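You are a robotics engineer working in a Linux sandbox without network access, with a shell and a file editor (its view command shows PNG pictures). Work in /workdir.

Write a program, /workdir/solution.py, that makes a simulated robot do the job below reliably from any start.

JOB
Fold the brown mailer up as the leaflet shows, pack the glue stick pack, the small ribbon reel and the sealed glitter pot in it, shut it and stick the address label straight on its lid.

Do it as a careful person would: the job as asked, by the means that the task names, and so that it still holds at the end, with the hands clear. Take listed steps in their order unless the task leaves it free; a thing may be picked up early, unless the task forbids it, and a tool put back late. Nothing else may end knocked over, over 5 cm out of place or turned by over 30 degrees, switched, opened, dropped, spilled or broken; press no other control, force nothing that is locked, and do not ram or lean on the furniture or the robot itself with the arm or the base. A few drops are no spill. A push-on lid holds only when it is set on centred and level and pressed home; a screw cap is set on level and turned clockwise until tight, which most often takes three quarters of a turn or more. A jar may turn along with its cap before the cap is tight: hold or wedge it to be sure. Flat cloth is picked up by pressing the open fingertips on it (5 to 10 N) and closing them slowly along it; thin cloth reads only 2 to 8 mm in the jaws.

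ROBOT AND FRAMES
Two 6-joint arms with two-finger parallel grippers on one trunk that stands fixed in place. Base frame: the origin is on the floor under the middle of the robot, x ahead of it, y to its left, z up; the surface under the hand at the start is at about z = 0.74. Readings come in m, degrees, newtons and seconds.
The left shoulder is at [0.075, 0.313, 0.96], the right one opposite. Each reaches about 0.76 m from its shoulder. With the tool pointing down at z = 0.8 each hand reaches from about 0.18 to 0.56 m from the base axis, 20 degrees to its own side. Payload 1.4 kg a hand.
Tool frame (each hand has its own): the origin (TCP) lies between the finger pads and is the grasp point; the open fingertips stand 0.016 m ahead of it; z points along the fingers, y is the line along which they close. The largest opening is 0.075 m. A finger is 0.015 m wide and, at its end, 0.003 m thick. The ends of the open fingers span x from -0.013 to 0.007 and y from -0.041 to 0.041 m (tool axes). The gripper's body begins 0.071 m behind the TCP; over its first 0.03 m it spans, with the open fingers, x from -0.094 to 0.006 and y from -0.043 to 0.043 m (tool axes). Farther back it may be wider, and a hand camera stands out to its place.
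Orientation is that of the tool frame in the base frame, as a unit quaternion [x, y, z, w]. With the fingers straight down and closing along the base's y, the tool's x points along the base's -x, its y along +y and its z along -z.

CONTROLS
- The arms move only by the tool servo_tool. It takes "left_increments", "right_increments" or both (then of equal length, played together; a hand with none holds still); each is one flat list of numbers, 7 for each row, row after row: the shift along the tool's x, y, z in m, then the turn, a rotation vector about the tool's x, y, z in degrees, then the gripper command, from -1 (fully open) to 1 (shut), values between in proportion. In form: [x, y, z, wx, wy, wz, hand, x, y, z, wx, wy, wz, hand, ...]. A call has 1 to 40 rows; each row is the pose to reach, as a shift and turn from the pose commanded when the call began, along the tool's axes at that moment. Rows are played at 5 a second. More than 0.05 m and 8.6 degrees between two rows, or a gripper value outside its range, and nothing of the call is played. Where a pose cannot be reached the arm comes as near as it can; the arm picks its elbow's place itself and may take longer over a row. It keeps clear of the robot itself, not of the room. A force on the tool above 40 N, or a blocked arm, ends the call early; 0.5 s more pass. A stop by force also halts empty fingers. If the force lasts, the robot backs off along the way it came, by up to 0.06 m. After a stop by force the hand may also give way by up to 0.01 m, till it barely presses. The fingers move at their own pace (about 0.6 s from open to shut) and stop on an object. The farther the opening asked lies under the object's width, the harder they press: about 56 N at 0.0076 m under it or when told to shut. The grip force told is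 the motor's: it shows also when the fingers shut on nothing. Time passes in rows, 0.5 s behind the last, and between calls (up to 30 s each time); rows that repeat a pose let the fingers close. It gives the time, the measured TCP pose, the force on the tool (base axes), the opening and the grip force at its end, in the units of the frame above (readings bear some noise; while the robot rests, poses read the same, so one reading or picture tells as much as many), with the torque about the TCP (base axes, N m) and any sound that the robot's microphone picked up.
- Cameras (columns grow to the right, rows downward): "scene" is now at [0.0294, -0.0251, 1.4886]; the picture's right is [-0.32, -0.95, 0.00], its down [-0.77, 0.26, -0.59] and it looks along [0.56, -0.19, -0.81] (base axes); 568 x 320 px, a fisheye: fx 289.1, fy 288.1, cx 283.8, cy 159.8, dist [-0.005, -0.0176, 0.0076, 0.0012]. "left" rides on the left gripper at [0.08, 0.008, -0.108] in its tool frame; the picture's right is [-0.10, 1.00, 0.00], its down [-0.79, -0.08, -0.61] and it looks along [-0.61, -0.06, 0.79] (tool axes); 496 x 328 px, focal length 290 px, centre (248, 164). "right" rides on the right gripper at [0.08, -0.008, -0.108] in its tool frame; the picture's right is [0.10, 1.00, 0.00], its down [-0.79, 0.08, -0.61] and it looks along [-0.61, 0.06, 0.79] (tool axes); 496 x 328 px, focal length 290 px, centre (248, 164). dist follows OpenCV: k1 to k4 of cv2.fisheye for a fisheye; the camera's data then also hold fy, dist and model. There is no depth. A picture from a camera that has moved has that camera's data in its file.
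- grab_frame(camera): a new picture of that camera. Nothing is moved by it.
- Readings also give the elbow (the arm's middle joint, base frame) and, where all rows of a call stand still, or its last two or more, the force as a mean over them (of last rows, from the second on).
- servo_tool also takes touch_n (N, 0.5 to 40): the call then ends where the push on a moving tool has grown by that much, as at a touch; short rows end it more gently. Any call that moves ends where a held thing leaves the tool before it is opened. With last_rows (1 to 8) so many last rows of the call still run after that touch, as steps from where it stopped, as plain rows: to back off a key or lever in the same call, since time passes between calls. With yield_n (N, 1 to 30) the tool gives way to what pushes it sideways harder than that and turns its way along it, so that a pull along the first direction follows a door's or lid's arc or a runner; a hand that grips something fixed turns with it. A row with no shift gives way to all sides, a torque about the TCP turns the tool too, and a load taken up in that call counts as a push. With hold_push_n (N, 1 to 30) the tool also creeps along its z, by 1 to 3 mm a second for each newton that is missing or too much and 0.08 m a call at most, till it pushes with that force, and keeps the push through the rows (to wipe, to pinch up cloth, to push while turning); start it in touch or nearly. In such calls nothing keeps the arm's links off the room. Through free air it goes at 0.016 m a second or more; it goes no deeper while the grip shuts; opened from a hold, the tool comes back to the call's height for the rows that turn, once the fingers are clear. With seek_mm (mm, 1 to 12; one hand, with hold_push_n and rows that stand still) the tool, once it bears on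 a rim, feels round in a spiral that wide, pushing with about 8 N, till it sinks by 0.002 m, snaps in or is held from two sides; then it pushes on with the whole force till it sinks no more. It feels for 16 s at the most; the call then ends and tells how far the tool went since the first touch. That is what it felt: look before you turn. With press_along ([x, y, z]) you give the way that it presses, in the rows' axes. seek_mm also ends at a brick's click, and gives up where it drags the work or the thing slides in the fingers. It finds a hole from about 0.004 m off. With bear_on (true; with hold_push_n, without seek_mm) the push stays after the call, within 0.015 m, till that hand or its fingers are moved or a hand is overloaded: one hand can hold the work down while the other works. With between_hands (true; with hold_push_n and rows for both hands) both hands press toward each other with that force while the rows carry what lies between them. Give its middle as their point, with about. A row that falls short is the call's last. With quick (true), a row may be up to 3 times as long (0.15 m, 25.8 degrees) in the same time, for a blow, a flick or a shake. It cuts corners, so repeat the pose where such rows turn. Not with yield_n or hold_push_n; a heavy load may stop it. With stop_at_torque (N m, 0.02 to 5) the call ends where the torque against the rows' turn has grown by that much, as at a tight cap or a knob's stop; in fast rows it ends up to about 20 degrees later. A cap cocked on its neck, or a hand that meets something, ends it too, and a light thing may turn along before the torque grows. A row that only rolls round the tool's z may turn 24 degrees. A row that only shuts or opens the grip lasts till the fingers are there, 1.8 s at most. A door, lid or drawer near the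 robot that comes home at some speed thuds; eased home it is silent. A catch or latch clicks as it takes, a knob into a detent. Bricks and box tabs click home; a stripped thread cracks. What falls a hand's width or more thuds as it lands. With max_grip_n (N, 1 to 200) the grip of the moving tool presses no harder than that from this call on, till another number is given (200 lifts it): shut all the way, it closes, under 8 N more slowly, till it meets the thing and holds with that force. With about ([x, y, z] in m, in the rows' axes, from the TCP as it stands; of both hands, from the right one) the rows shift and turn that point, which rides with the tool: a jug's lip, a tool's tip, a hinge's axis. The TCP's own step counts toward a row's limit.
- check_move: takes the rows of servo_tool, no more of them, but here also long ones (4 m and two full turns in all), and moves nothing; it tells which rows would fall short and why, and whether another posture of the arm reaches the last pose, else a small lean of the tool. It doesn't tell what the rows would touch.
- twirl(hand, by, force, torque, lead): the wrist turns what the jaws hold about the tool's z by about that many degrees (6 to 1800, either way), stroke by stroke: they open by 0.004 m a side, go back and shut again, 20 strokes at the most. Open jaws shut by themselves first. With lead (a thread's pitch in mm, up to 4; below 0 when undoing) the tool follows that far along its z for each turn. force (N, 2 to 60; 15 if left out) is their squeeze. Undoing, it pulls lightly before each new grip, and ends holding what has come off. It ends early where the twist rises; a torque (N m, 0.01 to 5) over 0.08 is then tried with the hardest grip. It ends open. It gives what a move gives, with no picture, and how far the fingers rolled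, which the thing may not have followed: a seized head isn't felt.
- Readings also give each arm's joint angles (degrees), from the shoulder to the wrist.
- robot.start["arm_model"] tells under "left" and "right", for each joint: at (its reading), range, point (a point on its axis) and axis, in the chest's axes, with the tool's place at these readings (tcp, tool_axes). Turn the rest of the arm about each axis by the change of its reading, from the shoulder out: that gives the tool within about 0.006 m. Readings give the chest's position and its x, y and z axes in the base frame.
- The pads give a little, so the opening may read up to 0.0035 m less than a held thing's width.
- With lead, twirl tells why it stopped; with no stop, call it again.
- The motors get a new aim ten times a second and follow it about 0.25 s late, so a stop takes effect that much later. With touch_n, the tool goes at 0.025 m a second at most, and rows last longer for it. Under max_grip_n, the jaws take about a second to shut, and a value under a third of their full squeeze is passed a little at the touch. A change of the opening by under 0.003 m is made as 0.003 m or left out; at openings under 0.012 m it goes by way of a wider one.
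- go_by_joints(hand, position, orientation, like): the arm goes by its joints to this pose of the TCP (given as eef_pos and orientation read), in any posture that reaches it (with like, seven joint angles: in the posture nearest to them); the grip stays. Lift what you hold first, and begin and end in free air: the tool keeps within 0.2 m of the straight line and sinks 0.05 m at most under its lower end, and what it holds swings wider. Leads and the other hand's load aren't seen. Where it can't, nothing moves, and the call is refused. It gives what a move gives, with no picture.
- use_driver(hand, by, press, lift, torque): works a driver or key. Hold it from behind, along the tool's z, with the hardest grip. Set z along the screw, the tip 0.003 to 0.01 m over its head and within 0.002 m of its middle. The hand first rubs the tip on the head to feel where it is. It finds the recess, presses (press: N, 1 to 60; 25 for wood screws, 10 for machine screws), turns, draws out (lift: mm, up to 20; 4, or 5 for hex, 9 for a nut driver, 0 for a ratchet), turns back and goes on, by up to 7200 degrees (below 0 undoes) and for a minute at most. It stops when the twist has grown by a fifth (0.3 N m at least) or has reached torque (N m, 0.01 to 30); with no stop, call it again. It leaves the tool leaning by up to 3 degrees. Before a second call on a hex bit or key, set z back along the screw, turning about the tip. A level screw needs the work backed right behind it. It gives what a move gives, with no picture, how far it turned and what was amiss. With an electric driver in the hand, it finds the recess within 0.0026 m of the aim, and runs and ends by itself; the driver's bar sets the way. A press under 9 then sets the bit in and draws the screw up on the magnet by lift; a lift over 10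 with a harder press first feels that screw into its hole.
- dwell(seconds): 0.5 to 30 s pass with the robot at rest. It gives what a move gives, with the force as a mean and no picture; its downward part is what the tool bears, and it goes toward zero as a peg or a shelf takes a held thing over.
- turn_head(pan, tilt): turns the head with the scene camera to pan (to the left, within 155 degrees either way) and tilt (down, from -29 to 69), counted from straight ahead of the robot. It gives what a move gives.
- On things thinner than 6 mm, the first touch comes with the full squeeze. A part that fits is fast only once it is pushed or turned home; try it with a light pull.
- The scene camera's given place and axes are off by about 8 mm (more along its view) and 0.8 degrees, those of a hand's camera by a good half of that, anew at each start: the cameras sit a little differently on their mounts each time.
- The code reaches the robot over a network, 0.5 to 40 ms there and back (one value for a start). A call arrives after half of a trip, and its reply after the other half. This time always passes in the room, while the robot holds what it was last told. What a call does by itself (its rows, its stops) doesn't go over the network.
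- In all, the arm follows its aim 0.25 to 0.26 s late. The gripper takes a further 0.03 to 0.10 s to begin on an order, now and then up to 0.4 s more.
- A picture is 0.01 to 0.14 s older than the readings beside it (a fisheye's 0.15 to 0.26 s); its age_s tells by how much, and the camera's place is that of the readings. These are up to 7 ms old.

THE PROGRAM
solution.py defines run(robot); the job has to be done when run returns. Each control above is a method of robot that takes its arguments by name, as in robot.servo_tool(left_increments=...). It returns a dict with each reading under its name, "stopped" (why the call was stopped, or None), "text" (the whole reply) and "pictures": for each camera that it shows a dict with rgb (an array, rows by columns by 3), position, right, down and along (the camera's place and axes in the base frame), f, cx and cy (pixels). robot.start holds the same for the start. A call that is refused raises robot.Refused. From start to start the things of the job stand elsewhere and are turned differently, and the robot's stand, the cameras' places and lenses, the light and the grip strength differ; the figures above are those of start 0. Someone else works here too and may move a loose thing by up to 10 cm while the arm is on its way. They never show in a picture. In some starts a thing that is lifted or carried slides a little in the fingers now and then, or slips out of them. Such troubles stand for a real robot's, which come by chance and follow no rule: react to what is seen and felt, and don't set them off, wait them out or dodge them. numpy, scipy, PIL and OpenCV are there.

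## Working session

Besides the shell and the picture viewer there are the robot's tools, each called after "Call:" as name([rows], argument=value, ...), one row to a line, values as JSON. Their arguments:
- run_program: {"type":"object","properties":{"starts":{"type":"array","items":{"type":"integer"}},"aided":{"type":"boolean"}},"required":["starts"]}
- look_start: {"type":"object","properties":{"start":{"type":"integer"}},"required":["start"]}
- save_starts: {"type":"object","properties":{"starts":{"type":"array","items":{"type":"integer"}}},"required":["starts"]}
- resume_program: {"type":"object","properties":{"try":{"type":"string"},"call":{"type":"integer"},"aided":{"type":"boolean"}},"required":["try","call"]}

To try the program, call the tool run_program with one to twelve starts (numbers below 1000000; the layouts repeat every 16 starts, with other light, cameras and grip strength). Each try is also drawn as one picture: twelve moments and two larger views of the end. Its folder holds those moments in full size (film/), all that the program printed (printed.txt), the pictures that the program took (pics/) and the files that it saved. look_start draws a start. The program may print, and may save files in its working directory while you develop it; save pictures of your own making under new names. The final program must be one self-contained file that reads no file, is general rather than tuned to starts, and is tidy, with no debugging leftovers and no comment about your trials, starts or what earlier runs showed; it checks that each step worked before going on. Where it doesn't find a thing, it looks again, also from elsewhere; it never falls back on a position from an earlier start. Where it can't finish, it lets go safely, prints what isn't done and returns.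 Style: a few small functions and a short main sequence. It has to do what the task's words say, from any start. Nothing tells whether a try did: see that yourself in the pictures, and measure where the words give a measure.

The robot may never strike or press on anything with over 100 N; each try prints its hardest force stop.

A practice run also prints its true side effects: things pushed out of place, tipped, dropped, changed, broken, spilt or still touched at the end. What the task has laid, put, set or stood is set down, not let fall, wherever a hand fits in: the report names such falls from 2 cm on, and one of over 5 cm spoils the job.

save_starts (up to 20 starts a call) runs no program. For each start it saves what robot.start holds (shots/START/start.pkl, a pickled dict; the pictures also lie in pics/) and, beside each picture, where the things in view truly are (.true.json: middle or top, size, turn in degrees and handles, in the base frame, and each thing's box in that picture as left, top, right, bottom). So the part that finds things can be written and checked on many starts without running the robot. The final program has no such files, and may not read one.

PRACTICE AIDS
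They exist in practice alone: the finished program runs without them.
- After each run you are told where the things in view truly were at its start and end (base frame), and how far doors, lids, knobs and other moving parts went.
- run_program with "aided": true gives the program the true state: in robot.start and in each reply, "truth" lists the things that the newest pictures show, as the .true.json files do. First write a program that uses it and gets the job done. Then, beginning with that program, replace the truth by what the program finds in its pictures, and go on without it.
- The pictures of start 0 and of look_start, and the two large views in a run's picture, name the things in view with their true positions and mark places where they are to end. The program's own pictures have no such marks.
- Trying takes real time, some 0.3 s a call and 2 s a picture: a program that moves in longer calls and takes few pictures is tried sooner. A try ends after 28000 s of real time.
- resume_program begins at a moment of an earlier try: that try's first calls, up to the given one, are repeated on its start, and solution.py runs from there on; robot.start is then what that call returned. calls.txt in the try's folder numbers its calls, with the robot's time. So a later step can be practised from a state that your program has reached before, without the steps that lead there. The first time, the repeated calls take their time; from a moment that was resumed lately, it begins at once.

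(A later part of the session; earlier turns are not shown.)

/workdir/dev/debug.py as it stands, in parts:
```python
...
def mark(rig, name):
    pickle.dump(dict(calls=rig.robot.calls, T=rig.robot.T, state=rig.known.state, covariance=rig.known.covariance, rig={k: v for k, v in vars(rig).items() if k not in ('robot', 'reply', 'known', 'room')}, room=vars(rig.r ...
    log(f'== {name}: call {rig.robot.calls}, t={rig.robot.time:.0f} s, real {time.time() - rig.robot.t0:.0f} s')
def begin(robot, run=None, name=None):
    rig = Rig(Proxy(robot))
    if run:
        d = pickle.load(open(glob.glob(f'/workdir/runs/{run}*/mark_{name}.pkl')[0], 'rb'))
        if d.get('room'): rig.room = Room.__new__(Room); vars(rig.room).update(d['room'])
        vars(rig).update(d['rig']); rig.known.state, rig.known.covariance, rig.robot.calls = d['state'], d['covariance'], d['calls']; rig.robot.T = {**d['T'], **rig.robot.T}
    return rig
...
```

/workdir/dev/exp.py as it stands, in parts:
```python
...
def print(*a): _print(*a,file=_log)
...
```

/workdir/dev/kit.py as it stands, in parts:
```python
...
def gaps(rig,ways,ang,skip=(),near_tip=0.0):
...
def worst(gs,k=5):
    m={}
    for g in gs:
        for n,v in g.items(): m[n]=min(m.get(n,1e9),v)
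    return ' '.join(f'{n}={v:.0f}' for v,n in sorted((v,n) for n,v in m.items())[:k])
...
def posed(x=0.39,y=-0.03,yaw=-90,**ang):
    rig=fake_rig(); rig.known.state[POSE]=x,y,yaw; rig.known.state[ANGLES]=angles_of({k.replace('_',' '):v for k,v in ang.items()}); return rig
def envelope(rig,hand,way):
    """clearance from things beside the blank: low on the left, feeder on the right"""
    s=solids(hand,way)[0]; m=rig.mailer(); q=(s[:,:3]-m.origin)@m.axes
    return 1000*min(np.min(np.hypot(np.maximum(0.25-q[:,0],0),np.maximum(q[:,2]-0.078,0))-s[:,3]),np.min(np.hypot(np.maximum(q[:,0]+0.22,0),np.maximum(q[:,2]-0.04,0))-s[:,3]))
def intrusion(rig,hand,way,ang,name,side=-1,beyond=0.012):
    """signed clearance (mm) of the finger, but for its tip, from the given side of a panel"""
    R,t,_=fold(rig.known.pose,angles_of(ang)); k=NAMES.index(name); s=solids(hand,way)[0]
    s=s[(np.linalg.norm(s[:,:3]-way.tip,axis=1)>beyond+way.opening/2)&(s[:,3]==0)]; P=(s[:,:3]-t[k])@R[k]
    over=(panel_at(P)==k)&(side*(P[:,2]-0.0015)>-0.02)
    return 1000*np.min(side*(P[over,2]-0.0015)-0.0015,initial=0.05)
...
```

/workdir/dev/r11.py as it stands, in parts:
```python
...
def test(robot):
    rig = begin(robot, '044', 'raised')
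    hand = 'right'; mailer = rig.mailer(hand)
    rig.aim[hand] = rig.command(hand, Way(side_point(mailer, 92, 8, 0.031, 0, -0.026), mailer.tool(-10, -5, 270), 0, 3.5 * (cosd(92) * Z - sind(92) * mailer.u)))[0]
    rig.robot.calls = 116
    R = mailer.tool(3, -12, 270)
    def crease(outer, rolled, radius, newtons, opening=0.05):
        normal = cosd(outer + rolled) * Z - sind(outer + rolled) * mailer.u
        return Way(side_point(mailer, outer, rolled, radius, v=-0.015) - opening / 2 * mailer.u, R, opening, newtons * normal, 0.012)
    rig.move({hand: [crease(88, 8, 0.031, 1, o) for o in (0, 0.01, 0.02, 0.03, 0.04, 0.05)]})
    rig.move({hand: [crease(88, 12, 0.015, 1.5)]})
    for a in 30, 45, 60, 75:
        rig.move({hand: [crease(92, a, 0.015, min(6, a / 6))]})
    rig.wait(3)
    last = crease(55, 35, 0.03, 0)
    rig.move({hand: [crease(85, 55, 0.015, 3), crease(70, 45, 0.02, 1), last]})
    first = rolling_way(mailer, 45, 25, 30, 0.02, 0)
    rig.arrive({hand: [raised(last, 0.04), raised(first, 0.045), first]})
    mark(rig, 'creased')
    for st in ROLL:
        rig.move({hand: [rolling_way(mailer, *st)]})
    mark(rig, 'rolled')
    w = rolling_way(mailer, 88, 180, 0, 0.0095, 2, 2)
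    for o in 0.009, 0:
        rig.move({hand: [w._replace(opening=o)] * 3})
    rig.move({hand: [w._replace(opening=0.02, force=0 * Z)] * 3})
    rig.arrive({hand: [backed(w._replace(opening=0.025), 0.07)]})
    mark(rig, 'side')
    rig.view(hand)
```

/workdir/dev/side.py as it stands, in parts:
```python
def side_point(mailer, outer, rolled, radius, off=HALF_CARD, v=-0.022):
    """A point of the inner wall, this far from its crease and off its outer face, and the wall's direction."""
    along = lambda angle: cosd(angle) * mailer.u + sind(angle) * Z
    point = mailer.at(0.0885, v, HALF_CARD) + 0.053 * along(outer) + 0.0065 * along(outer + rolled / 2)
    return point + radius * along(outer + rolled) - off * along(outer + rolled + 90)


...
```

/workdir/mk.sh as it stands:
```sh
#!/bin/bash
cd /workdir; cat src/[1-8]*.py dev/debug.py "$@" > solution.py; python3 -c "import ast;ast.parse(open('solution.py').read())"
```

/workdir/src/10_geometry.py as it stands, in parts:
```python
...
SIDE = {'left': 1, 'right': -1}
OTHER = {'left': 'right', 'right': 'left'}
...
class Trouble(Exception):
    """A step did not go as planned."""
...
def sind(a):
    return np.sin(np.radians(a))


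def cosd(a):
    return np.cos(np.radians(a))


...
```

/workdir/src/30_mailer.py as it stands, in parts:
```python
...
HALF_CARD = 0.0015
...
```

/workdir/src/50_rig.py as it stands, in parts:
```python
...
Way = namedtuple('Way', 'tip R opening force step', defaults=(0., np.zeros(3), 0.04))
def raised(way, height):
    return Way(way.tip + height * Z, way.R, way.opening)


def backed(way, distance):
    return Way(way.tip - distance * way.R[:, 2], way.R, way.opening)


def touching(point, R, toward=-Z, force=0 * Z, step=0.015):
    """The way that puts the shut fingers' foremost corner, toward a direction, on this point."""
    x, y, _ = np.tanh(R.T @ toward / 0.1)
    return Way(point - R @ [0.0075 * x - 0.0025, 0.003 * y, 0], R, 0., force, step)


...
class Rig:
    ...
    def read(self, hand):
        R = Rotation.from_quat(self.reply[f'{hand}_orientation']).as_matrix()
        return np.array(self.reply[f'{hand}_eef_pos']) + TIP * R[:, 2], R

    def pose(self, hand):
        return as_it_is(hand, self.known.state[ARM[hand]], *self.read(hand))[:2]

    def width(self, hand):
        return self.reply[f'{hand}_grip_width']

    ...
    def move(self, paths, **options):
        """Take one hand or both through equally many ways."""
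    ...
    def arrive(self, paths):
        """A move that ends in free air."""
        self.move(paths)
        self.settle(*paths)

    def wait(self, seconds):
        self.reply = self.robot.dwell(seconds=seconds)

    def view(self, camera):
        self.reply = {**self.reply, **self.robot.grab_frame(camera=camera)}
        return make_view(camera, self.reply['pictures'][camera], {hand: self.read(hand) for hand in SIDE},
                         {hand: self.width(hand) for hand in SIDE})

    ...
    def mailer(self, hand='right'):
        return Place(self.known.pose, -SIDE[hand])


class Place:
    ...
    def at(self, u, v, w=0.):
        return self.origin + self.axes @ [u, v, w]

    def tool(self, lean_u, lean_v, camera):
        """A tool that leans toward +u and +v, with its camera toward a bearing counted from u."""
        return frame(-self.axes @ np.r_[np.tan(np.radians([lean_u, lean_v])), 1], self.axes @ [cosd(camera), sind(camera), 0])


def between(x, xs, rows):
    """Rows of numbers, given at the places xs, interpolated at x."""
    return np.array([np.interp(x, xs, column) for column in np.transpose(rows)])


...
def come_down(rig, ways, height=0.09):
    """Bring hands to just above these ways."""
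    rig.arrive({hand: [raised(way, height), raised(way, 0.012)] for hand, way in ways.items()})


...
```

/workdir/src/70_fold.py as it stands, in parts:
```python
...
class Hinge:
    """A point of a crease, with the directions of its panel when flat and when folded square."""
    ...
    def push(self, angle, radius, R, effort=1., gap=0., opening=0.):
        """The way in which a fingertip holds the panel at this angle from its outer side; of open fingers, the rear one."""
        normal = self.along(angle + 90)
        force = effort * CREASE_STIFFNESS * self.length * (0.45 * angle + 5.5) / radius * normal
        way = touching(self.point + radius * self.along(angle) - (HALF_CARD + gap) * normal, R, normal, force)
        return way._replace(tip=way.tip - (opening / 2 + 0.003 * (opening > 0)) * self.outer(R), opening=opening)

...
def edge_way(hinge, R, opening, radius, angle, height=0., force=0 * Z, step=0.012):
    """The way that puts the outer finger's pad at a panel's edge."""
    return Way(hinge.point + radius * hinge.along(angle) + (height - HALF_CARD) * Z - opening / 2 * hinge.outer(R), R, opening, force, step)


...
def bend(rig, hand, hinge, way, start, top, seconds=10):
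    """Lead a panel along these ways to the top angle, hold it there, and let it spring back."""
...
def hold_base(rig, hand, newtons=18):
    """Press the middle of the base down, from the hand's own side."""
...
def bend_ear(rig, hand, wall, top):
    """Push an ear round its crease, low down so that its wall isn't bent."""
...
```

```bash
cd /workdir; cat $(ls -d runs/* | tail -1)/log.txt | sed 's/LfrontE=-10//' | cut -c1-240
```

```text
117 test: r(57 -18 89) e(-6 -3 -3) F(2 -2 0) w51 | (402 -16 741) -90 t0 back=68 front=85  RbackE=96 RfrontE=94 Rinner=29 Router=84 Rtop=2
118 test: r(54 -16 80) e(-10 -1 4) F(2 0 4) w50 | (402 -16 741) -90 t0 back=68 front=85  RbackE=96 RfrontE=94 Rinner=38 Router=86 Rtop=5
119 test: r(52 -17 80) e(-1 -2 6) F(7 -0 7) w50 | (402 -16 741) -90 t0 back=68 front=85  RbackE=96 RfrontE=94 Rinner=35 Router=86 Rtop=5
120 test: r(53 -17 80) e(4 -2 8) F(11 -3 11) w50 | (402 -16 741) -90 t0 back=68 front=85  RbackE=96 RfrontE=94 Rinner=34 Router=86 Rtop=4
121 test: r(58 -17 74) e(12 -2 5) F(10 -4 14) w50 | (402 -16 741) -90 t0 back=68 front=85  RbackE=96 RfrontE=94 Rinner=36 Router=86 Rtop=5
122 test: r(61 -18 67) e(18 -3 3) F(6 1 10) w50 | (402 -16 741) -90 t0 back=68 front=85  RbackE=96 RfrontE=94 Rinner=33 Router=87 Rtop=4
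123 wait 3 | (402 -16 741) -90 t0 back=68 front=85  RbackE=96 RfrontE=94 Rinner=31 Router=87 Rtop=4
124 test: r(97 -18 76) e(-0 -3 -5) F(-0 0 -0) w50 | (402 -16 741) -90 t0 back=68 front=85  RbackE=96 RfrontE=94 Rinner=28 Router=59 Rtop=2
125 arrive: r(154 -11 70) e(-1 -2 -2) F(-0 1 1) w20 | (402 -16 741) -90 t0 back=68 front=85  RbackE=96 RfrontE=94 Rinner=27 Router=52
== creased: call 125, t=316 s, real 33 s
126 test: r(107 -11 79) e(-5 -2 -3) F(1 0 -1) w35 | (402 -16 741) -90 t0 back=68 front=85  RbackE=96 RfrontE=94 Rinner=29 Router=80 Rtop=2
127 test: r(94 -10 70) e(-8 -1 -1) F(1 -3 1) w55 | (402 -16 741) -90 t0 back=68 front=85  RbackE=96 RfrontE=94 Rinner=42 Router=91 Rtop=7
128 test: r(89 -10 57) e(-4 -1 -2) F(2 -1 3) w63 | (402 -16 741) -90 t0 back=68 front=85  RbackE=96 RfrontE=94 Rinner=70 Router=91 Rtop=15
129 test: r(88 -10 41) e(-0 -2 -4) F(1 0 3) w56 | (402 -16 741) -90 t0 back=68 front=85  RbackE=96 RfrontE=94 Rinner=110 Router=90 Rtop=13
130 test: r(81 -9 32) e(-5 -0 -3) F(-0 0 2) w44 | (402 -16 741) -90 t0 back=68 front=85  RbackE=90 RfrontE=94 Rinner=125 Router=90 Rtop=11
131 test: r(75 -9 32) e(-11 -0 6) F(2 -3 6) w29 | (402 -16 741) -90 t0 back=68 front=85  RbackE=90 RfrontE=94 Rinner=125 Router=90 Rtop=14
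132 test: r(76 -9 32) e(-10 -0 9) F(6 -4 8) w24 | (402 -16 741) -90 t0 back=68 front=85  RbackE=90 RfrontE=94 Rinner=124 Router=90 Rtop=21
== rolled: call 132, t=323 s, real 53 s
133 test: r(77 -9 32) e(-9 0 10) F(2 -1 8) w22 | (402 -16 741) -90 t0 back=68 front=85  RbackE=89 RfrontE=93 Rinner=119 Router=90 Rtop=31
134 test: r(77 -9 32) e(-9 0 10) F(2 -2 7) w21 | (402 -16 741) -90 t0 back=68 front=85  RbackE=89 RfrontE=93 Rinner=118 Router=90 Rtop=33
135 test: r(80 -8 32) e(-6 1 10) F(1 -3 7) w22 | (402 -16 741) -90 t0 back=68 front=85  RbackE=89 RfrontE=93 Rinner=114 Router=90 Rtop=35
136 arrive: r(84 -36 84) e(-2 -1 -2) F(1 2 -1) w24 | (402 -16 741) -90 t0 back=68 front=85  RbackE=88 RfrontE=93 Rinner=69 Router=52 Rtop=15
== side: call 136, t=328 s, real 68 s
```

```bash
cd /workdir && python3 - <<'EOF'
s=open('dev/r11.py').read()
a=s.index("    R = mailer.tool(3, -12, 270)"); b=s.index("    first = rolling_way")
s=s[:a]+'''    def crease(outer, rolled, radius, newtons, lean=25, opening=0.04):
        normal = cosd(outer + rolled) * Z - sind(outer + rolled) * mailer.u
        across = cosd(lean) * mailer.u - sind(lean) * Z
        return Way(side_point(mailer, outer, rolled, radius, v=-0.015) - opening / 2 * across, mailer.tool(lean, -12, 270), opening, newtons * normal, 0.012)
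    rig.move({hand: [crease(80, 8, 0.031, 1, 2, 0)] + [crease(80, 8, 0.031, 0, 2, o) for o in (0.01, 0.02, 0.03)]})
    rig.move({hand: [crease(72, 8, 0.015, 0, 12)]})
    rig.move({hand: [crease(88, 15, 0.015, 1.5, 20)]})
    for a in 30, 45, 60, 75:
        rig.move({hand: [crease(92, a, 0.015, min(6, a / 6))]})
    rig.wait(3)
    last = crease(55, 35, 0.03, 0)
    rig.move({hand: [crease(85, 55, 0.015, 3), crease(70, 45, 0.02, 1), last]})
'''+s[b:]
open('dev/r11.py','w').write(s)
EOF
./mk.sh dev/side.py dev/r11.py
```

```text
(no output)
```

Call:
resume_program(try="044_start9", call=116, aided=true)

```text
start 9: the program ran to its end; ended at 332 s after 21 calls; force stops 1, the hardest at 40 N; side effects: order box is still touched; order box right inner is still touched; picture: runs/048_start9/film.png
truly, at the start (base frame, m): brown mailer middle [0.428, 0.02, 0.741], turned -122.0 degrees; glue stick pack middle [0.567, 0.437, 0.757], turned -169.0 degrees; brown mailer inside top [0.431, 0.018, 0.743], turned -122.0 degrees; small ribbon reel middle [0.495, 0.286, 0.764], turned 36.0 degrees; sealed glitter pot middle [0.448, 0.405, 0.765], turned 146.0 degrees; address label middle [0.488, -0.289, 0.815], turned -122.0 degrees; label feeder middle [0.527, -0.314, 0.777], turned -122.0 degrees; brown mailer right inner wall middle [0.336, -0.128, 0.741], turned to -0.0 degrees (shut 90.0, open 0.0); brown mailer right wall top middle [0.351, -0.103, 0.741], turned to -0.0 degrees (shut 90.0, open 0.0); order parts board middle [0.49, 0.346, 0.746], turned -90.0 degrees; brown mailer right back ear middle [0.436, -0.112, 0.741], turned to 0.0 degrees (shut 90.0, open 0.0); brown mailer right outer wall middle [0.367, -0.078, 0.741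], turned to -0.0 degrees (shut 90.0, open 0.0); brown mailer right lid wing middle [0.509, -0.144, 0.741], turned to 0.0 degrees (shut 90.0, open 0.0); brown mailer right front ear middle [0.306, -0.031, 0.741], turned to -0.0 degrees (shut 90.0, open 0.0)
truly, at the end (base frame, m): brown mailer middle [0.416, -0.003, 0.741], turned -88.0 degrees; brown mailer inside top [0.42, -0.003, 0.743], turned -88.0 degrees; brown mailer right inner wall middle [0.419, -0.085, 0.797], turned to 82.9 degrees (shut 90.0, open 0.0); brown mailer right wall top middle [0.42, -0.111, 0.794], turned to 30.6 degrees (shut 90.0, open 0.0); brown mailer front wall middle [0.362, -0.005, 0.768], turned to 84.1 degrees (shut 90.0, open 0.0); brown mailer right front ear middle [0.387, -0.088, 0.769], turned to 94.7 degrees (shut 90.0, open 0.0); brown mailer right outer wall middle [0.419, -0.102, 0.766], turned to 67.9 degrees (shut 90.0, open 0.0); brown mailer back wall middle [0.474, -0.001, 0.767], turned to 74.4 degrees (shut 90.0, open 0.0); brown mailer right back ear middle [0.456, -0.085, 0.772], turned to 94.9 degrees (shut 90.0, open 0.0); brown mailer left outer wall middle [0.412, 0.111, 0.742], turned to 0.3 degrees (shut 90.0, open 0.0); brown mailer left front ear middle [0.354, 0.101, 0.766], turned to -9.9 degrees (shut 90.0, open 0.0); brown mailer right lid wing middle [0.498, -0.097, 0.842], turned to 0.2 degrees (shut 90.0, open 0.0); brown mailer left back ear middle [0.47, 0.106, 0.766], turned to -1.0 degrees (shut 90.0, open 0.0); brown mailer lid middle [0.494, -0.001, 0.841], turned to 0.5 degrees (shut 90.0, open 0.0); brown mailer left wall top middle [0.41, 0.141, 0.742], turned to -0.0 degrees (shut 90.0, open 0.0); brown mailer left lid wing middle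 [0.491, 0.095, 0.841], turned to 0.1 degrees (shut 90.0, open 0.0)
truly, parts that move: brown mailer right inner wall turns from 90 (shut) to 0 (open) degrees: -0 at the start, -0 to 105.3 on the way, 82.9 at the end; brown mailer right wall top turns from 90 (shut) to 0 (open) degrees: -0 at the start, -0.4 to 51.4 on the way, 30.6 at the end; brown mailer right back ear turns from 90 (shut) to 0 (open) degrees: 0 at the start, 0 to 145.1 on the way, 94.9 at the end; brown mailer right outer wall turns from 90 (shut) to 0 (open) degrees: -0 at the start, -0 to 94.2 on the way, 67.9 at the end; brown mailer right lid wing turns from 90 (shut) to 0 (open) degrees: 0 at the start, 0 to 0.2 on the way, 0.2 at the end; brown mailer right front ear turns from 90 (shut) to 0 (open) degrees: -0 at the start, -0 to 145.2 on the way, 94.7 at the end; brown mailer front wall turns from 90 (shut) to 0 (open) degrees: 84.8 at the start, 83.7 to 84.8 on the way, 84.1 at the end; brown mailer back wall turns from 90 (shut) to 0 (open) degrees: 68 at the start, 68 to 76.8 on the way, 74.4 at the end
```

```bash
cd /workdir; cat $(ls -d runs/* | tail -1)/log.txt | sed 's/LfrontE=-10//' | cut -c1-240
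```

```text
117 test: r(85 -18 89) e(-1 -3 -3) F(2 -2 0) w30 | (402 -16 741) -90 t0 back=68 front=85  RbackE=96 RfrontE=94 Rinner=28 Router=73 Rtop=2
118 test: r(90 -14 74) e(-1 1 -3) F(0 2 -0) w40 | (402 -16 741) -90 t0 back=68 front=85  RbackE=96 RfrontE=94 Rinner=31 Router=67 Rtop=3
119 test: r(64 -15 81) e(-5 0 -2) F(-1 3 0) w40 | (402 -16 741) -90 t0 back=68 front=85  RbackE=96 RfrontE=94 Rinner=31 Router=89 Rtop=2
120 test: r(53 -16 77) e(-6 -1 -5) F(3 -2 3) w40 | (402 -16 741) -90 t0 back=68 front=84  RbackE=96 RfrontE=113 Rinner=46 Router=92 Rtop=12
121 test: r(52 -16 75) e(-4 -1 -5) F(3 -1 5) w40 | (402 -16 741) -90 t0 back=68 front=84  RbackE=96 RfrontE=118 Rinner=53 Router=92 Rtop=15
122 test: r(49 -16 71) e(-3 -1 -6) F(3 3 5) w40 | (402 -16 741) -90 t0 back=68 front=84  RbackE=97 RfrontE=119 Rinner=58 Router=92 Rtop=29
123 test: r(49 -16 65) e(-1 -1 -8) F(1 -0 6) w40 | (402 -16 741) -90 t0 back=68 front=84  RbackE=99 RfrontE=111 Rinner=58 Router=92 Rtop=49
124 wait 3 | (402 -16 741) -90 t0 back=68 front=84  RbackE=99 RfrontE=108 Rinner=55 Router=92 Rtop=51
125 test: r(100 -17 86) e(-5 -2 -4) F(1 -0 -1) w40 | (402 -16 741) -90 t0 back=68 front=84  RbackE=96 RfrontE=94 Rinner=30 Router=52 Rtop=26
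126 arrive: r(151 -10 69) e(-4 -2 -3) F(1 0 1) w20 | (402 -16 741) -90 t0 back=68 front=84  RbackE=96 RfrontE=94 Rinner=30 Router=52 Rtop=26
== creased: call 126, t=316 s, real 37 s
127 test: r(112 -11 80) e(0 -2 -1) F(-0 -1 -2) w35 | (402 -16 741) -90 t0 back=68 front=84  RbackE=96 RfrontE=94 Rinner=30 Router=64 Rtop=26
128 test: r(98 -11 71) e(-3 -2 -0) F(2 -2 2) w55 | (402 -16 741) -90 t0 back=68 front=84  RbackE=96 RfrontE=94 Rinner=40 Router=70 Rtop=37
129 test: r(93 -11 54) e(1 -2 -4) F(1 -3 1) w62 | (402 -16 741) -90 t0 back=68 front=84  RbackE=96 RfrontE=94 Rinner=55 Router=70 Rtop=50
130 test: r(83 -10 48) e(-6 -2 3) F(-1 -1 4) w56 | (402 -16 741) -90 t0 back=71 front=84  RbackE=122 RfrontE=94 Rinner=58 Router=79 Rtop=51
131 test: r(72 -9 46) e(-14 -0 11) F(0 -4 7) w45 | (402 -16 741) -90 t0 back=75 front=84  RbackE=141 RfrontE=94 Rinner=62 Router=86 Rtop=47
132 test: r(69 -9 45) e(-17 -1 19) F(6 -7 14) w35 | (402 -16 741) -90 t0 back=77 front=84  RbackE=145 RfrontE=144 Rinner=101 Router=94 Rtop=9
133 test: r(68 -10 46) e(-17 -1 23) F(9 -6 16) w34 | (402 -16 741) -90 t0 back=77 front=84  RbackE=144 RfrontE=144 Rinner=102 Router=94 Rtop=8
== rolled: call 133, t=323 s, real 54 s
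134 test: r(68 -10 46) e(-18 -1 24) F(7 -7 16) w34 | (402 -16 741) -90 t0 back=77 front=84  RbackE=144 RfrontE=144 Rinner=102 Router=94 Rtop=7
135 test: r(68 -9 46) e(-18 -0 25) F(8 -7 16) w34 | (402 -16 741) -90 t0 back=76 front=84  RbackE=141 RfrontE=145 Rinner=104 Router=94 Rtop=5
136 test: r(71 -8 46) e(-15 1 25) F(5 -5 16) w34 | (402 -16 741) -90 t0 back=76 front=84  RbackE=140 RfrontE=145 Rinner=105 Router=94 Rtop=4
   >> stopped in row 2 (left hand): the force on the tool passed its limit at 40 N (the readings are from after the stop); the commanded pose is now the measured one
   !! a move ended early: stopped in row 2 (left hand): the force on the tool passed its limit at 40 N (the readings are from after the stop); the commanded pose is now the measured one {'right': [56]}
137 arrive: r(70 -6 60) e(-15 29 -26) F(1 -2 3) w26 | (416 -4 741) -88 t0 back=74 front=84  RbackE=95 RfrontE=95 Rinner=83 Router=68 Rtop=31
^^
  File "solution.py", line 1110, in test
    rig.arrive({hand: [backed(w._replace(opening=0.025), 0.07)]})
    ~~~~~~~~~~^^^^^^^^^^^^^^^^^^^^^^^^^^^^^^^^^^^^^^^^^^^^^^^^^^^
  File "solution.py", line 575, in arrive
    self.move(paths)
    ~~~~~~~~~^^^^^^^
  File "solution.py", line 1016, in _dbg_move
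    try: _move(rig, paths, *a, **k)
         ~~~~~^^^^^^^^^^^^^^^^^^^^^
  File "solution.py", line 555, in move
    self.play({hand: rows[hand][first:first + 41] for hand in paths}, options)
    ~~~~~~~~~^^^^^^^^^^^^^^^^^^^^^^^^^^^^^^^^^^^^^^^^^^^^^^^^^^^^^^^^^^^^^^^^^
  File "solution.py", line 571, in play
    raise Trouble(f"a move ended early: {self.reply['stopped'] or 'out of reach'}")
<run_path>.Trouble: a move ended early: stopped in row 2 (left hand): the force on the tool passed its limit at 40 N (the readings are from after the stop); the commanded pose is now the measured one
```

```bash
cd /workdir && cat > dev/side.py <<'EOF'
def lift_edge(rig, hand, hinge, R, opening, radius, newtons, top):
    """Press a pad against the edge of a panel that lies flat, and lead it up along its arc by friction."""
    way = lambda *args, **options: edge_way(hinge, R, opening, *args, **options)
    rig.move({hand: [way(radius + 0.012, 0, -0.005, step=0.004)]})
    floor = (rig.pose(hand)[0] - way(radius, 0).tip)[2]
    lifted = lambda angle, lift: way(radius, angle, floor, lift * hinge.along(angle + 90) - newtons * hinge.along(angle))
    ways = [way(radius + 0.012, 0, floor), way(radius - 0.004, 0, floor - 0.001, step=0.004), lifted(0, -1)]
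    rig.move({hand: ways + [lifted(angle, 0.27 * newtons * min(1, angle / 20)) for angle in range(10, top + 1, 10)]})
    for lift in 0.32, 0.36, 0.4, 0.45:
        out = rig.pose(hand)[0] - way(0, 0, floor).tip
        if out[2] > radius * sind(top - 10):
            break
        rig.move({hand: [lifted(top, lift * newtons)]})
    return floor


def side_way(mailer, finger, outer, rolled, radius, lean, opening, newtons=0., inward=0., off=1.5, v=-24, forward=5):
    """The way that puts the outer (1) or the inner (-1) fingertip on the face of an inner wall; lengths in mm."""
    along = lambda angle: cosd(angle) * mailer.u + sind(angle) * Z
    normal, across = along(outer + rolled + 90), along(-lean)
    point = 53 * along(outer) + 6.5 * along(outer + rolled / 2) + radius * along(outer + rolled) - off * normal - finger * opening / 2 * across
    return Way(mailer.at(0.0885, v / 1000, HALF_CARD) + point / 1000, mailer.tool(lean, -forward, 270), opening / 1000,
               newtons * normal - inward * mailer.u, 0.01)


def raise_side(rig, hand):
    mailer = rig.mailer(hand)
    hinge, R = Hinge(rig, f'{hand} top', -0.026), mailer.tool(7, -5, 270)
    beside = lambda *args, **options: edge_way(hinge, R, 0.06, 0.068, *args, **options)
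    come_down(rig, {hand: beside(0)})
    floor = lift_edge(rig, hand, hinge, R, 0.06, 0.0555, 11, 50)
    rig.move({hand: [beside(40), beside(15), beside(0, floor + 0.001, step=0.005)]})
    way = lambda *args, **options: side_way(mailer, 1, *args, **options)
    for w in way(0, 15, 44.5, 7, 60, 1.5, off=12), way(0, 30, 39, 17, 50, 2, off=11), way(5, 40, 34, 26, 35, 2, off=6.5), way(14, 44, 31, 32, 22, 1.5):
        rig.move({hand: [w]})
    rig.move({hand: [way(14, 44, 31, 32, opening, 1.5) for opening in (18, 14, 10, 5, 0, 0, 0)]})
    if rig.width(hand) < 0.001:
        raise Trouble('the side wall was missed')
    rig.move({hand: [way(45, 32, 31, 13, 0, 1.5), way(70, 22, 31, -2, 0, 1.5)]})
    rig.move({hand: [way(68, 22, 31, 0, opening, 1) for opening in (10, 20, 30)] + [way(68, 22, 15, 12, 40, 1, v=-18)]})
    for w in [way(90, a, 16, 25, 40, min(5, a / 8), v=-15, forward=12) for a in (25, 45, 60, 72)]:
        rig.move({hand: [w]})
    last = way(52, 40, 30, 25, 40, v=-15, forward=12)
    rig.arrive({hand: [way(85, 60, 16, 25, 40, 3, v=-15, forward=12), way(70, 50, 20, 25, 40, 1, v=-15, forward=12), last, raised(last, 0.04)]})


def roll_side(rig, hand):
    mailer = rig.mailer(hand)
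    way = lambda outer, rolled, lean, opening, *forces, off=3: side_way(mailer, -1, outer, rolled, 34, lean, opening, *forces, off=off, v=-6, forward=22)
    first = way(45, 30, 30, 20)
    rig.arrive({hand: [raised(first, 0.045), first]})
    for w in [way(66, 55, 25, 35, 1), way(72, 80, 28, 60, 2), way(87, 88, 30, 46, 2.5, 1), way(88, 120, 18, 41, 3.5, 3), way(88, 150, 6, 29, 4, 5), way(89, 170, 0, 17, 4, 6)]:
        rig.move({hand: [w]})
    mark(rig, 'rolled')
    w = way(89, 180, 0, 10, 0, 2, off=1.5)._replace(force=-2 * mailer.u - 2 * Z)
    for o in 0.009, 0:
        rig.move({hand: [w._replace(opening=o)] * 3})
    rig.move({hand: [w._replace(opening=0.025, force=0 * Z)] * 3})
    rig.arrive({hand: [backed(w._replace(opening=0.03), 0.07)]})


def right_back_wall(rig, hand):
    """Nudge the back wall upright again by its wing."""
    mailer, hinge = rig.mailer(hand), Hinge(rig, 'back', -0.095 * SIDE[hand])
    way = lambda angle, effort: hinge.push(angle, 0.115, mailer.tool(50, 10, 270), effort)
    first = way(58, 0)
    rig.arrive({hand: [backed(first, 0.08), first]})
    rig.move({hand: [way(angle, 0.25) for angle in (70, 80, 91)]})
    rig.arrive({hand: [way(70, 0), backed(way(70, 0), 0.08)]})
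EOF
cat > dev/k3.py <<'EOF'
exec(open('/workdir/dev/kit.py').read()); exec(open('/workdir/dev/side.py').read())
for tl in ((50,10,270),(45,0,270),(40,0,290),(35,10,300),(40,5,330),(30,0,0),(40,10,0)):
  gs=[]
  for hand,x,y in (('right',0.38,-0.16),('left',0.41,-0.14),('right',0.41,0.02),('left',0.38,0.02)):
    rig=posed(x,y,back=70,front=84,lid=1); m=rig.mailer(hand); o=rig.mailer(OTHER[hand])
    hold=touching(o.at(0.02,0,0.003),o.tool(35,-15,-10),force=-20*Z)
    hinge=Hinge(rig,'back',-0.1*SIDE[hand])
    for a,b in (55,62),(70,70),(91,90):
        w=hinge.push(a,0.115,m.tool(*tl),0.25)
        for ww in w,backed(w,0.08):
            g=gaps(rig,{hand:ww,OTHER[hand]:hold},{'back':b,'front':84,'lid':1,'back ear':92,'front ear':92},[(hand[0],f'{hand} wing')]); g['env']=envelope(rig,hand,ww); g['self']=intrusion(rig,hand,ww,{'back':b},f'{hand} wing'); gs.append({('P:' if k[:2]==hand[0]+':' else 'H:' if ':' in k else '')+k.split(':')[-1].lstrip('LR'):v for k,v in g.items()})
  print(tl,worst(gs,6))
EOF
python3 dev/k3.py
```

```text
(50, 10, 270) P:joint=-44 H:flap=-17 self=-4 H:front=15 H:lid=17 P:lid=21
(45, 0, 270) P:joint=-19 H:flap=-17 self=-6 H:front=15 H:lid=17 P:lid=21
(40, 0, 290) H:flap=-17 P:joint=-17 self=-8 H:front=15 H:lid=17 P:lid=22
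(35, 10, 300) P:joint=-68 H:flap=-17 self=-6 H:front=15 H:lid=17 P:lid=21
(40, 5, 330) P:joint=-28 H:flap=-17 self=-11 H:front=15 P:lid=16 H:lid=17
(30, 0, 0) H:flap=-17 self=-15 P:joint=-6 P:flap=4 P:lid=6 H:front=15
(40, 10, 0) P:joint=-26 H:flap=-17 self=-10 P:lid=11 P:flap=12 H:front=15
```

```bash
cd /workdir && python3 - <<'EOF'
s=open('dev/side.py').read()
s=s[:s.index('def right_back_wall')]+'''def bend_ear(rig, hand, wall, top=143):
    """Push an ear round its crease, low down so that its wall isn't bent back."""
    mailer, ear = rig.mailer(hand), f'{hand} {wall} ear'
    hinge = Hinge(rig, ear, 0.06 if wall == 'back' else -0.06, {wall: 87})
    tools = ((35, 0, 260), (30, -33, 207)) if wall == 'back' else ((25, -7, 250), (32, 12, 205))

    def way(angle, effort=1., gap=0.):
        push = hinge.push(angle, 0.036, mailer.tool(*between(angle, (0, 140), tools)), 0.65 * effort, gap)
        return push._replace(force=push.force - effort * (angle > 90) * Z)

    first = way(-5, effort=0, gap=0.018)
    rig.arrive({hand: [backed(first, 0.1), backed(first, 0.04), first]})
    bend(rig, hand, hinge, way, -5, top)
'''
open('dev/side.py','w').write(s)
EOF
cat > dev/r12.py <<'EOF'
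def test(robot):
    rig = begin(robot, '037', 'front')
    hand = 'right'
    hold = hold_base(rig, OTHER[hand], 22)
    bend_ear(rig, hand, 'back'); bend_ear(rig, hand, 'front')
    mark(rig, 'ears')
    raise_side(rig, hand)
    mark(rig, 'creased')
    roll_side(rig, hand)
    mark(rig, 'side')
    rig.view(hand)
EOF
./mk.sh dev/side.py dev/r12.py
```

```text
(no output)
```

Call:
resume_program(try="037_start9", call=82, aided=true)

```text
start 9: the program ran to its end; ended at 293 s after 44 calls; force stops 0; side effects: order box is still touched; picture: runs/049_start9/film.png
truly, at the start (base frame, m): brown mailer middle [0.428, 0.02, 0.741], turned -122.0 degrees; glue stick pack middle [0.567, 0.437, 0.757], turned -169.0 degrees; brown mailer inside top [0.431, 0.018, 0.743], turned -122.0 degrees; small ribbon reel middle [0.495, 0.286, 0.764], turned 36.0 degrees; sealed glitter pot middle [0.448, 0.405, 0.765], turned 146.0 degrees; address label middle [0.488, -0.289, 0.815], turned -122.0 degrees; label feeder middle [0.527, -0.314, 0.777], turned -122.0 degrees; brown mailer right inner wall middle [0.336, -0.128, 0.741], turned to -0.0 degrees (shut 90.0, open 0.0); brown mailer right wall top middle [0.351, -0.103, 0.741], turned to -0.0 degrees (shut 90.0, open 0.0); order parts board middle [0.49, 0.346, 0.746], turned -90.0 degrees; brown mailer right back ear middle [0.436, -0.112, 0.741], turned to 0.0 degrees (shut 90.0, open 0.0); brown mailer right outer wall middle [0.367, -0.078, 0.741], turned to -0.0 degrees (shut 90.0, open 0.0); brown mailer right lid wing middle [0.509, -0.144, 0.741], turned to 0.0 degrees (shut 90.0, open 0.0); brown mailer right front ear middle [0.306, -0.031, 0.741], turned to -0.0 degrees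 (shut 90.0, open 0.0)
truly, at the end (base frame, m): brown mailer middle [0.403, -0.017, 0.741], turned -89.0 degrees; brown mailer inside top [0.407, -0.017, 0.743], turned -89.0 degrees; small ribbon reel middle [0.495, 0.286, 0.764], turned 36.0 degrees; sealed glitter pot middle [0.448, 0.405, 0.765], turned 146.0 degrees; address label middle [0.485, -0.292, 0.815], turned -120.0 degrees; brown mailer right inner wall middle [0.404, -0.118, 0.803], turned to 70.9 degrees (shut 90.0, open 0.0); brown mailer front wall middle [0.347, -0.018, 0.767], turned to 80.4 degrees (shut 90.0, open 0.0); brown mailer back wall middle [0.46, -0.016, 0.767], turned to 76.2 degrees (shut 90.0, open 0.0); brown mailer right front ear middle [0.37, -0.105, 0.77], turned to 81.7 degrees (shut 90.0, open 0.0); brown mailer right wall top middle [0.404, -0.139, 0.786], turned to 25.0 degrees (shut 90.0, open 0.0); brown mailer right outer wall middle [0.404, -0.122, 0.762], turned to 51.1 degrees (shut 90.0, open 0.0); brown mailer left outer wall middle [0.401, 0.098, 0.742], turned to 0.1 degrees (shut 90.0, open 0.0); brown mailer left back ear middle [0.459, 0.091, 0.766], turned to -1.1 degrees (shut 90.0, open 0.0); brown mailer left front ear middle [0.342, 0.089, 0.766], turned to -9.9 degrees (shut 90.0, open 0.0); brown mailer lid middle [0.478, -0.016, 0.842], turned to 0.9 degrees (shut 90.0, open 0.0); brown mailer right lid wing middle [0.479, -0.112, 0.842], turned to 0.2 degrees (shut 90.0, open 0.0)
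truly, parts that move: brown mailer right inner wall turns from 90 (shut) to 0 (open) degrees: -0 at the start, -0 to 123.9 on the way, 70.9 at the end; brown mailer right wall top turns from 90 (shut) to 0 (open) degrees: -0 at the start, -0.4 to 54.7 on the way, 25 at the end; brown mailer right back ear turns from 90 (shut) to 0 (open) degrees: 0 at the start, -1.2 to 148.3 on the way, 84 at the end; brown mailer right outer wall turns from 90 (shut) to 0 (open) degrees: -0 at the start, -0.1 to 92.6 on the way, 51.1 at the end; brown mailer right lid wing turns from 90 (shut) to 0 (open) degrees: 0 at the start, 0 to 0.3 on the way, 0.2 at the end; brown mailer right front ear turns from 90 (shut) to 0 (open) degrees: -0 at the start, -10 to 147.1 on the way, 81.7 at the end; brown mailer left inner wall turns from 90 (shut) to 0 (open) degrees: -0 at the start, -0 to -0 on the way, -0 at the end; brown mailer left front ear turns from 90 (shut) to 0 (open) degrees: -10 at the start, -10 to -9.9 on the way, -9.9 at the end
```

```bash
cd /workdir; cat $(ls -d runs/* | tail -1)/log.txt | sed 's/LfrontE=-10//' | cut -c1-240
```

```text
83 arrive: l(-13 3 19) e(3 0 1) F(0 0 0) w0 | (401 -16 741) -89 t0 back=81 front=86 
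84 press: l(-24 -4 -4) e(-7 -7 -10) F(-2 -2 24) w0 | (401 -16 741) -89 t0 back=81 front=86 
85 arrive: r(113 74 10) e(-4 -6 -1) F(-0 -2 1) w0 | (401 -16 741) -89 t0 back=81 front=86 
86 bend: r(59 33 10) e(-0 5 1) F(1 1 -1) w0 | (401 -16 741) -89 t0 back=75 front=86  RbackE=148 RfrontE=-10
87 bear: r(61 31 10) e(-1 6 0) F(1 0 0) w0 | (401 -16 741) -89 t0 back=75 front=86  RbackE=144 RfrontE=-10
88 wait 10 | (402 -17 741) -89 t0 back=75 front=86  RbackE=144 RfrontE=-10
89 arrive: r(145 1 66) e(1 2 -0) F(0 2 -0) w0 | (402 -17 741) -89 t0 back=75 front=86  RbackE=84 RfrontE=-10
90 arrive: r(119 -88 7) e(1 -3 -0) F(0 -1 0) w0 | (402 -17 741) -89 t0 back=75 front=86  RfrontE=-10
91 bend: r(58 -31 7) e(-2 -6 -1) F(-0 -1 1) w0 | (402 -17 741) -89 t0 back=75 front=83  RbackE=84 RfrontE=147
92 bear: r(61 -23 8) e(-2 -3 -1) F(-1 3 -2) w0 | (402 -17 741) -89 t0 back=75 front=83  RbackE=84 RfrontE=138
93 bear: r(60 -28 6) e(-1 -5 -3) F(-0 2 0) w0 | (402 -17 741) -89 t0 back=75 front=83  RbackE=84 RfrontE=142
94 bear: r(61 -27 7) e(-1 -6 -2) F(1 -1 0) w0 | (402 -17 741) -89 t0 back=75 front=83  RbackE=84 RfrontE=141
95 wait 10 | (402 -17 741) -89 t0 back=75 front=83  RbackE=84 RfrontE=141
96 arrive: r(146 -9 72) e(2 2 2) F(-1 -1 -2) w0 | (402 -17 741) -89 t0 back=75 front=83  RbackE=84 RfrontE=82
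== ears: call 96, t=250 s, real 101 s
97 arrive: r(175 -25 16) e(-4 1 -0) F(1 -1 1) w60 | (402 -17 741) -89 t0 back=75 front=83  RbackE=84 RfrontE=82
98 lift_edge: r(179 -27 3) e(-0 -1 4) F(-2 -1 6) w60 | (402 -17 741) -89 t0 back=75 front=83  RbackE=84 RfrontE=82
99 lift_edge: r(154 -28 37) e(6 -2 -9) F(9 1 5) w61 | (402 -17 741) -89 t0 back=75 front=83  RbackE=84 RfrontE=82 Rinner=26 Rtop=15
100 lift_edge: r(152 -28 38) e(5 -2 -7) F(10 -1 5) w61 | (402 -17 741) -89 t0 back=75 front=83  RbackE=84 RfrontE=82 Rinner=30 Rtop=13
101 lift_edge: r(150 -28 40) e(3 -2 -5) F(10 -1 6) w61 | (402 -17 741) -89 t0 back=75 front=83  RbackE=84 RfrontE=82 Rinner=34 Rtop=12
102 raise_side: r(183 -26 3) e(3 -0 -1) F(-0 0 0) w60 | (402 -17 741) -89 t0 back=75 front=83  RbackE=84 RfrontE=82 Rinner=13
103 raise_side: r(166 -24 7) e(2 -0 1) F(3 -1 -0) w60 | (402 -17 741) -89 t0 back=75 front=83  RbackE=84 RfrontE=82 Rinner=13
104 raise_side: r(169 -24 21) e(5 0 0) F(2 -0 -0) w51 | (402 -17 741) -89 t0 back=75 front=83  RbackE=84 RfrontE=82 Rinner=18 Rtop=3
105 raise_side: r(167 -24 37) e(7 -0 1) F(2 2 -0) w35 | (402 -17 741) -89 t0 back=75 front=83  RbackE=84 RfrontE=82 Rinner=27 Router=4 Rtop=9
106 raise_side: r(160 -25 48) e(6 -1 -1) F(1 -0 0) w22 | (402 -17 741) -89 t0 back=75 front=83  RbackE=84 RfrontE=82 Rinner=38 Router=6 Rtop=14
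107 raise_side: r(166 -25 46) e(3 -1 2) F(1 -1 0) w2 | (402 -17 741) -89 t0 back=75 front=83  RbackE=84 RfrontE=82 Rinner=35 Router=11 Rtop=12
108 raise_side: r(114 -25 91) e(6 -1 2) F(5 -3 2) w2 | (402 -17 741) -89 t0 back=75 front=82  RbackE=84 RfrontE=83 Rinner=25 Router=61 Rtop=8
109 raise_side: r(96 -20 77) e(5 -2 1) F(1 2 1) w40 | (402 -17 741) -89 t0 back=75 front=82 RbackE=84 RfrontE=82 Rinner=27 Router=60 Rtop=8
110 raise_side: r(61 -19 83) e(-2 -4 -1) F(3 1 -1) w40 | (402 -17 741) -89 t0 back=75 front=81  RbackE=90 RfrontE=91 Rinner=23 Router=91 Rtop=8
111 raise_side: r(56 -19 81) e(-2 -4 -1) F(3 0 4) w40 | (402 -17 741) -89 t0 back=75 front=81  RbackE=97 RfrontE=103 Rinner=31 Router=92 Rtop=13
112 raise_side: r(52 -19 77) e(-2 -4 -1) F(2 0 6) w40 | (402 -17 741) -89 t0 back=75 front=81  RbackE=99 RfrontE=106 Rinner=36 Router=93 Rtop=22
113 raise_side: r(51 -18 74) e(-1 -3 -0) F(-0 1 6) w40 | (402 -17 741) -89 t0 back=75 front=81  RbackE=98 RfrontE=104 Rinner=36 Router=92 Rtop=32
114 arrive: r(106 -13 127) e(1 2 -1) F(-0 -2 -1) w40 | (402 -17 741) -89 t0 back=75 front=81  RfrontE=82 Rinner=18 Rtop=13
== creased: call 114, t=278 s, real 174 s
115 arrive: r(151 -7 75) e(1 -1 3) F(1 -2 3) w20 | (402 -17 741) -89 t0 back=75 front=81  RbackE=84 RfrontE=82 Rinner=39 Router=24 Rtop=30
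116 roll_side: r(104 -7 80) e(-7 -1 0) F(-1 2 2) w35 | (402 -17 741) -89 t0 back=75 front=81 RbackE=84 RfrontE=82 Rinner=51 Router=52 Rtop=31
117 roll_side: r(92 -7 60) e(-8 -1 -2) F(-1 0 2) w60 | (402 -17 741) -89 t0 back=75 front=81 RbackE=84 RfrontE=82 Rinner=63 Router=63 Rtop=32
118 roll_side: r(70 -8 51) e(-3 -2 -3) F(1 -2 3) w47 | (402 -17 741) -89 t0 back=75 front=80 RbackE=90 RfrontE=90 Rinner=61 Router=90 Rtop=28
119 roll_side: r(70 -7 36) e(-3 -1 -2) F(1 -1 2) w41 | (402 -17 741) -89 t0 back=75 front=80  RbackE=96 RfrontE=99 Rinner=82 Router=92 Rtop=38
120 roll_side: r(75 -6 26) e(-3 -0 -1) F(3 -2 1) w27 | (402 -17 741) -89 t0 back=75 front=80  RbackE=91 RfrontE=90 Rinner=116 Router=90 Rtop=33
121 roll_side: r(79 -6 25) e(-3 0 3) F(3 0 1) w19 | (402 -17 741) -89 t0 back=75 front=80  RbackE=90 RfrontE=90 Rinner=123 Router=90 Rtop=38
== rolled: call 121, t=288 s, real 198 s
122 roll_side: r(83 -6 24) e(-3 0 4) F(1 -1 6) w12 | (403 -17 741) -89 t0 back=76 front=80  RbackE=90 RfrontE=90 Rinner=124 Router=90 Rtop=49
123 roll_side: r(84 -6 24) e(-1 0 3) F(2 -1 6) w8 | (403 -17 741) -89 t0 back=76 front=80  RbackE=90 RfrontE=90 Rinner=124 Router=91 Rtop=55
124 roll_side: r(80 -3 24) e(-6 3 4) F(-1 -1 1) w26 | (403 -17 741) -89 t0 back=76 front=80  RbackE=89 RfrontE=89 Rinner=118 Router=90 Rtop=36
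125 arrive: r(84 -34 81) e(-2 -2 -5) F(-0 2 -0) w30 | (403 -17 741) -89 t0 back=76 front=80  RbackE=84 RfrontE=82 Rinner=71 Router=51 Rtop=25
== side: call 125, t=293 s, real 212 s
```

```bash
cd /workdir
cat runs/037*/log.txt | cut -c1-200 | sed -n 1,60p
```

```text
47 arrive: l(34 -87 8) e(1 5 1) F(-1 -0 1) w0 r(34 6 34) e(1 -1 0) F(-0 0 1) w0 | (390 18 765) 176 t27 back=26
48 press: r(32 10 1) e(-1 3 -4) F(0 -0 20) w0 | (390 23 741) 176 t0 back=26 front=20
49 bend: l(34 -89 18) e(2 -3 -5) F(-1 -2 -4) w0 | (390 23 741) 176 t0 back=26 front=33
50 bear: l(34 -84 24) e(1 -3 -4) F(-3 -4 -7) w0 | (390 23 741) 176 t0 back=26 front=42
51 bear: l(34 -84 24) e(1 -2 -3) F(-1 -2 -3) w0 | (390 23 741) 176 t0 back=26 front=42
52 wait 1 | (390 23 741) 176 t0 back=26 front=42
53 arrive: l(35 -155 37) e(2 -1 -2) F(1 -0 -1) w0 | (390 23 741) 176 t0 back=26 front=20
54 arrive: r(32 4 97) e(-1 -3 3) F(1 1 -1) w0 | (390 23 741) 176 t0 back=26 front=20
55 arrive: r(127 334 191) e(0 3 1) F(-2 -0 -0) w0 | (390 23 741) 176 t0 front=20
56 arrive: l(-0 -32 17) e(-3 1 -0) F(3 -0 2) w0 | (390 23 741) 176 t0 back=26 front=20
57 press: l(5 -36 -1) e(3 -3 -6) F(2 -2 14) w0 | (390 23 741) 176 t0 back=26 front=20
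58   look scene ok n216 0.91  (398 22 176) front=22~4 back=27~1 | (390 23 741) 176 t0 back=26 front=20
59 arrive: r(3 224 56) e(0 -1 -3) F(-0 2 1) w0 | (390 23 741) 176 t0 back=26 front=20
60 bend: r(-0 -17 57) e(-3 -21 11) F(4 5 6) w0 | (390 23 741) 176 t0 back=138 front=20 LbackE=-6 lid=9 RbackE=-6
61 bear: r(-1 -16 57) e(-3 -22 8) F(-1 -1 5) w0 | (390 23 741) 176 t0 back=138 front=20 LbackE=-8 lid=8 RbackE=-8
62 bear: r(-2 -15 57) e(-4 -22 6) F(-3 -3 4) w0 | (390 23 741) 176 t0 back=138 front=20 LbackE=-8 lid=8 RbackE=-8
63 wait 10 | (390 23 741) 176 t0 back=138 front=20 LbackE=-8 lid=8 RbackE=-8
64 arrive: r(1 123 153) e(-1 0 2) F(0 1 -0) w0 | (390 23 741) 176 t0 back=81 front=20
65 arrive: l(1 -33 59) e(-1 -0 4) F(3 -1 1) w0 | (390 23 741) 176 t0 back=81 front=20
66 arrive: l(165 -271 189) e(-1 -3 -1) F(-3 1 1) w0 r(127 332 190) e(2 1 -0) F(-2 -1 1) w0 | (390 23 741) 176 t0 back=81 front=20
67   look scene ok n207 0.81  (397 22 176) front=22~3 back=80~2 | (390 23 741) 176 t0 front=20
== back: call 67, t=0 s, real 116 s
68 arrive: r(-1 78 176) e(-1 -0 0) F(3 3 -0) w50 | (390 23 741) 176 t0 back=81 front=20
69 carry: r(-0 77 175) e(-0 -1 -1) F(1 0 -1) w2 | (390 16 742) 177 t0 back=82 flap=6 front=20 lid=2
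70 carry: r(-72 36 177) e(2 -1 1) F(1 0 0) w2 | (401 -17 742) -90 t0 back=86 flap=2 front=20 lid=2
71 arrive: r(-74 66 217) e(2 0 -0) F(4 1 -1) w50 | (401 -17 741) -90 t0 back=81 front=20
72 arrive: r(280 -139 190) e(0 1 0) F(-0 1 0) w50 | (401 -17 741) -90 t0 
73   look scene ok n234 0.93  (405 -18 -90) front=20~1 back=79~1 lid=3~2 | (401 -17 741) -90 t0 
== carried: call 73, t=0 s, real 143 s
74 arrive: r(55 12 22) e(-6 -2 2) F(0 -1 2) w0 l(61 -91 26) e(0 -1 3) F(-0 -1 2) w30 | (401 -17 741) -90 t0 back=81 front=20
75 press: r(67 9 2) e(5 -5 -6) F(3 -1 24) w0 | (401 -17 741) -90 t0 back=81 front=20
76 bend_front_wall: l(62 -90 11) e(1 -1 -0) F(0 -1 1) w30 | (401 -16 741) -90 t0 back=81 front=20
77 bend: l(64 -9 33) e(-11 -2 -5) F(-3 -8 11) w30 | (401 -16 741) -90 t0 back=81 front=141 LfrontE=-12 RfrontE=-12
78 wait 10 | (401 -17 741) -89 t0 back=81 front=145 LfrontE=-23 RfrontE=-23
79 arrive: l(49 -87 107) e(7 2 1) F(2 0 0) w30 | (401 -16 741) -89 t0 back=81 front=86 LfrontE=-10 RfrontE=-10
80 arrive: r(64 13 99) e(3 -1 0) F(-0 -0 -0) w0 | (401 -16 741) -89 t0 back=81 front=86 RfrontE=-10
81 arrive: l(-324 -160 191) e(-5 -8 1) F(0 2 1) w30 r(280 -154 192) e(-1 3 2) F(-1 3 1) w0 | (401 -16 741) -89 t0 LfrontE=-10 RfrontE=-10
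82   look scene ok n267 0.73  (406 -18 -89) front=85~6 back=79~1 lid=3~1 | (401 -16 741) -89 t0 LfrontE=-10 RfrontE=-10
== front: call 82, t=0 s, real 210 s
```

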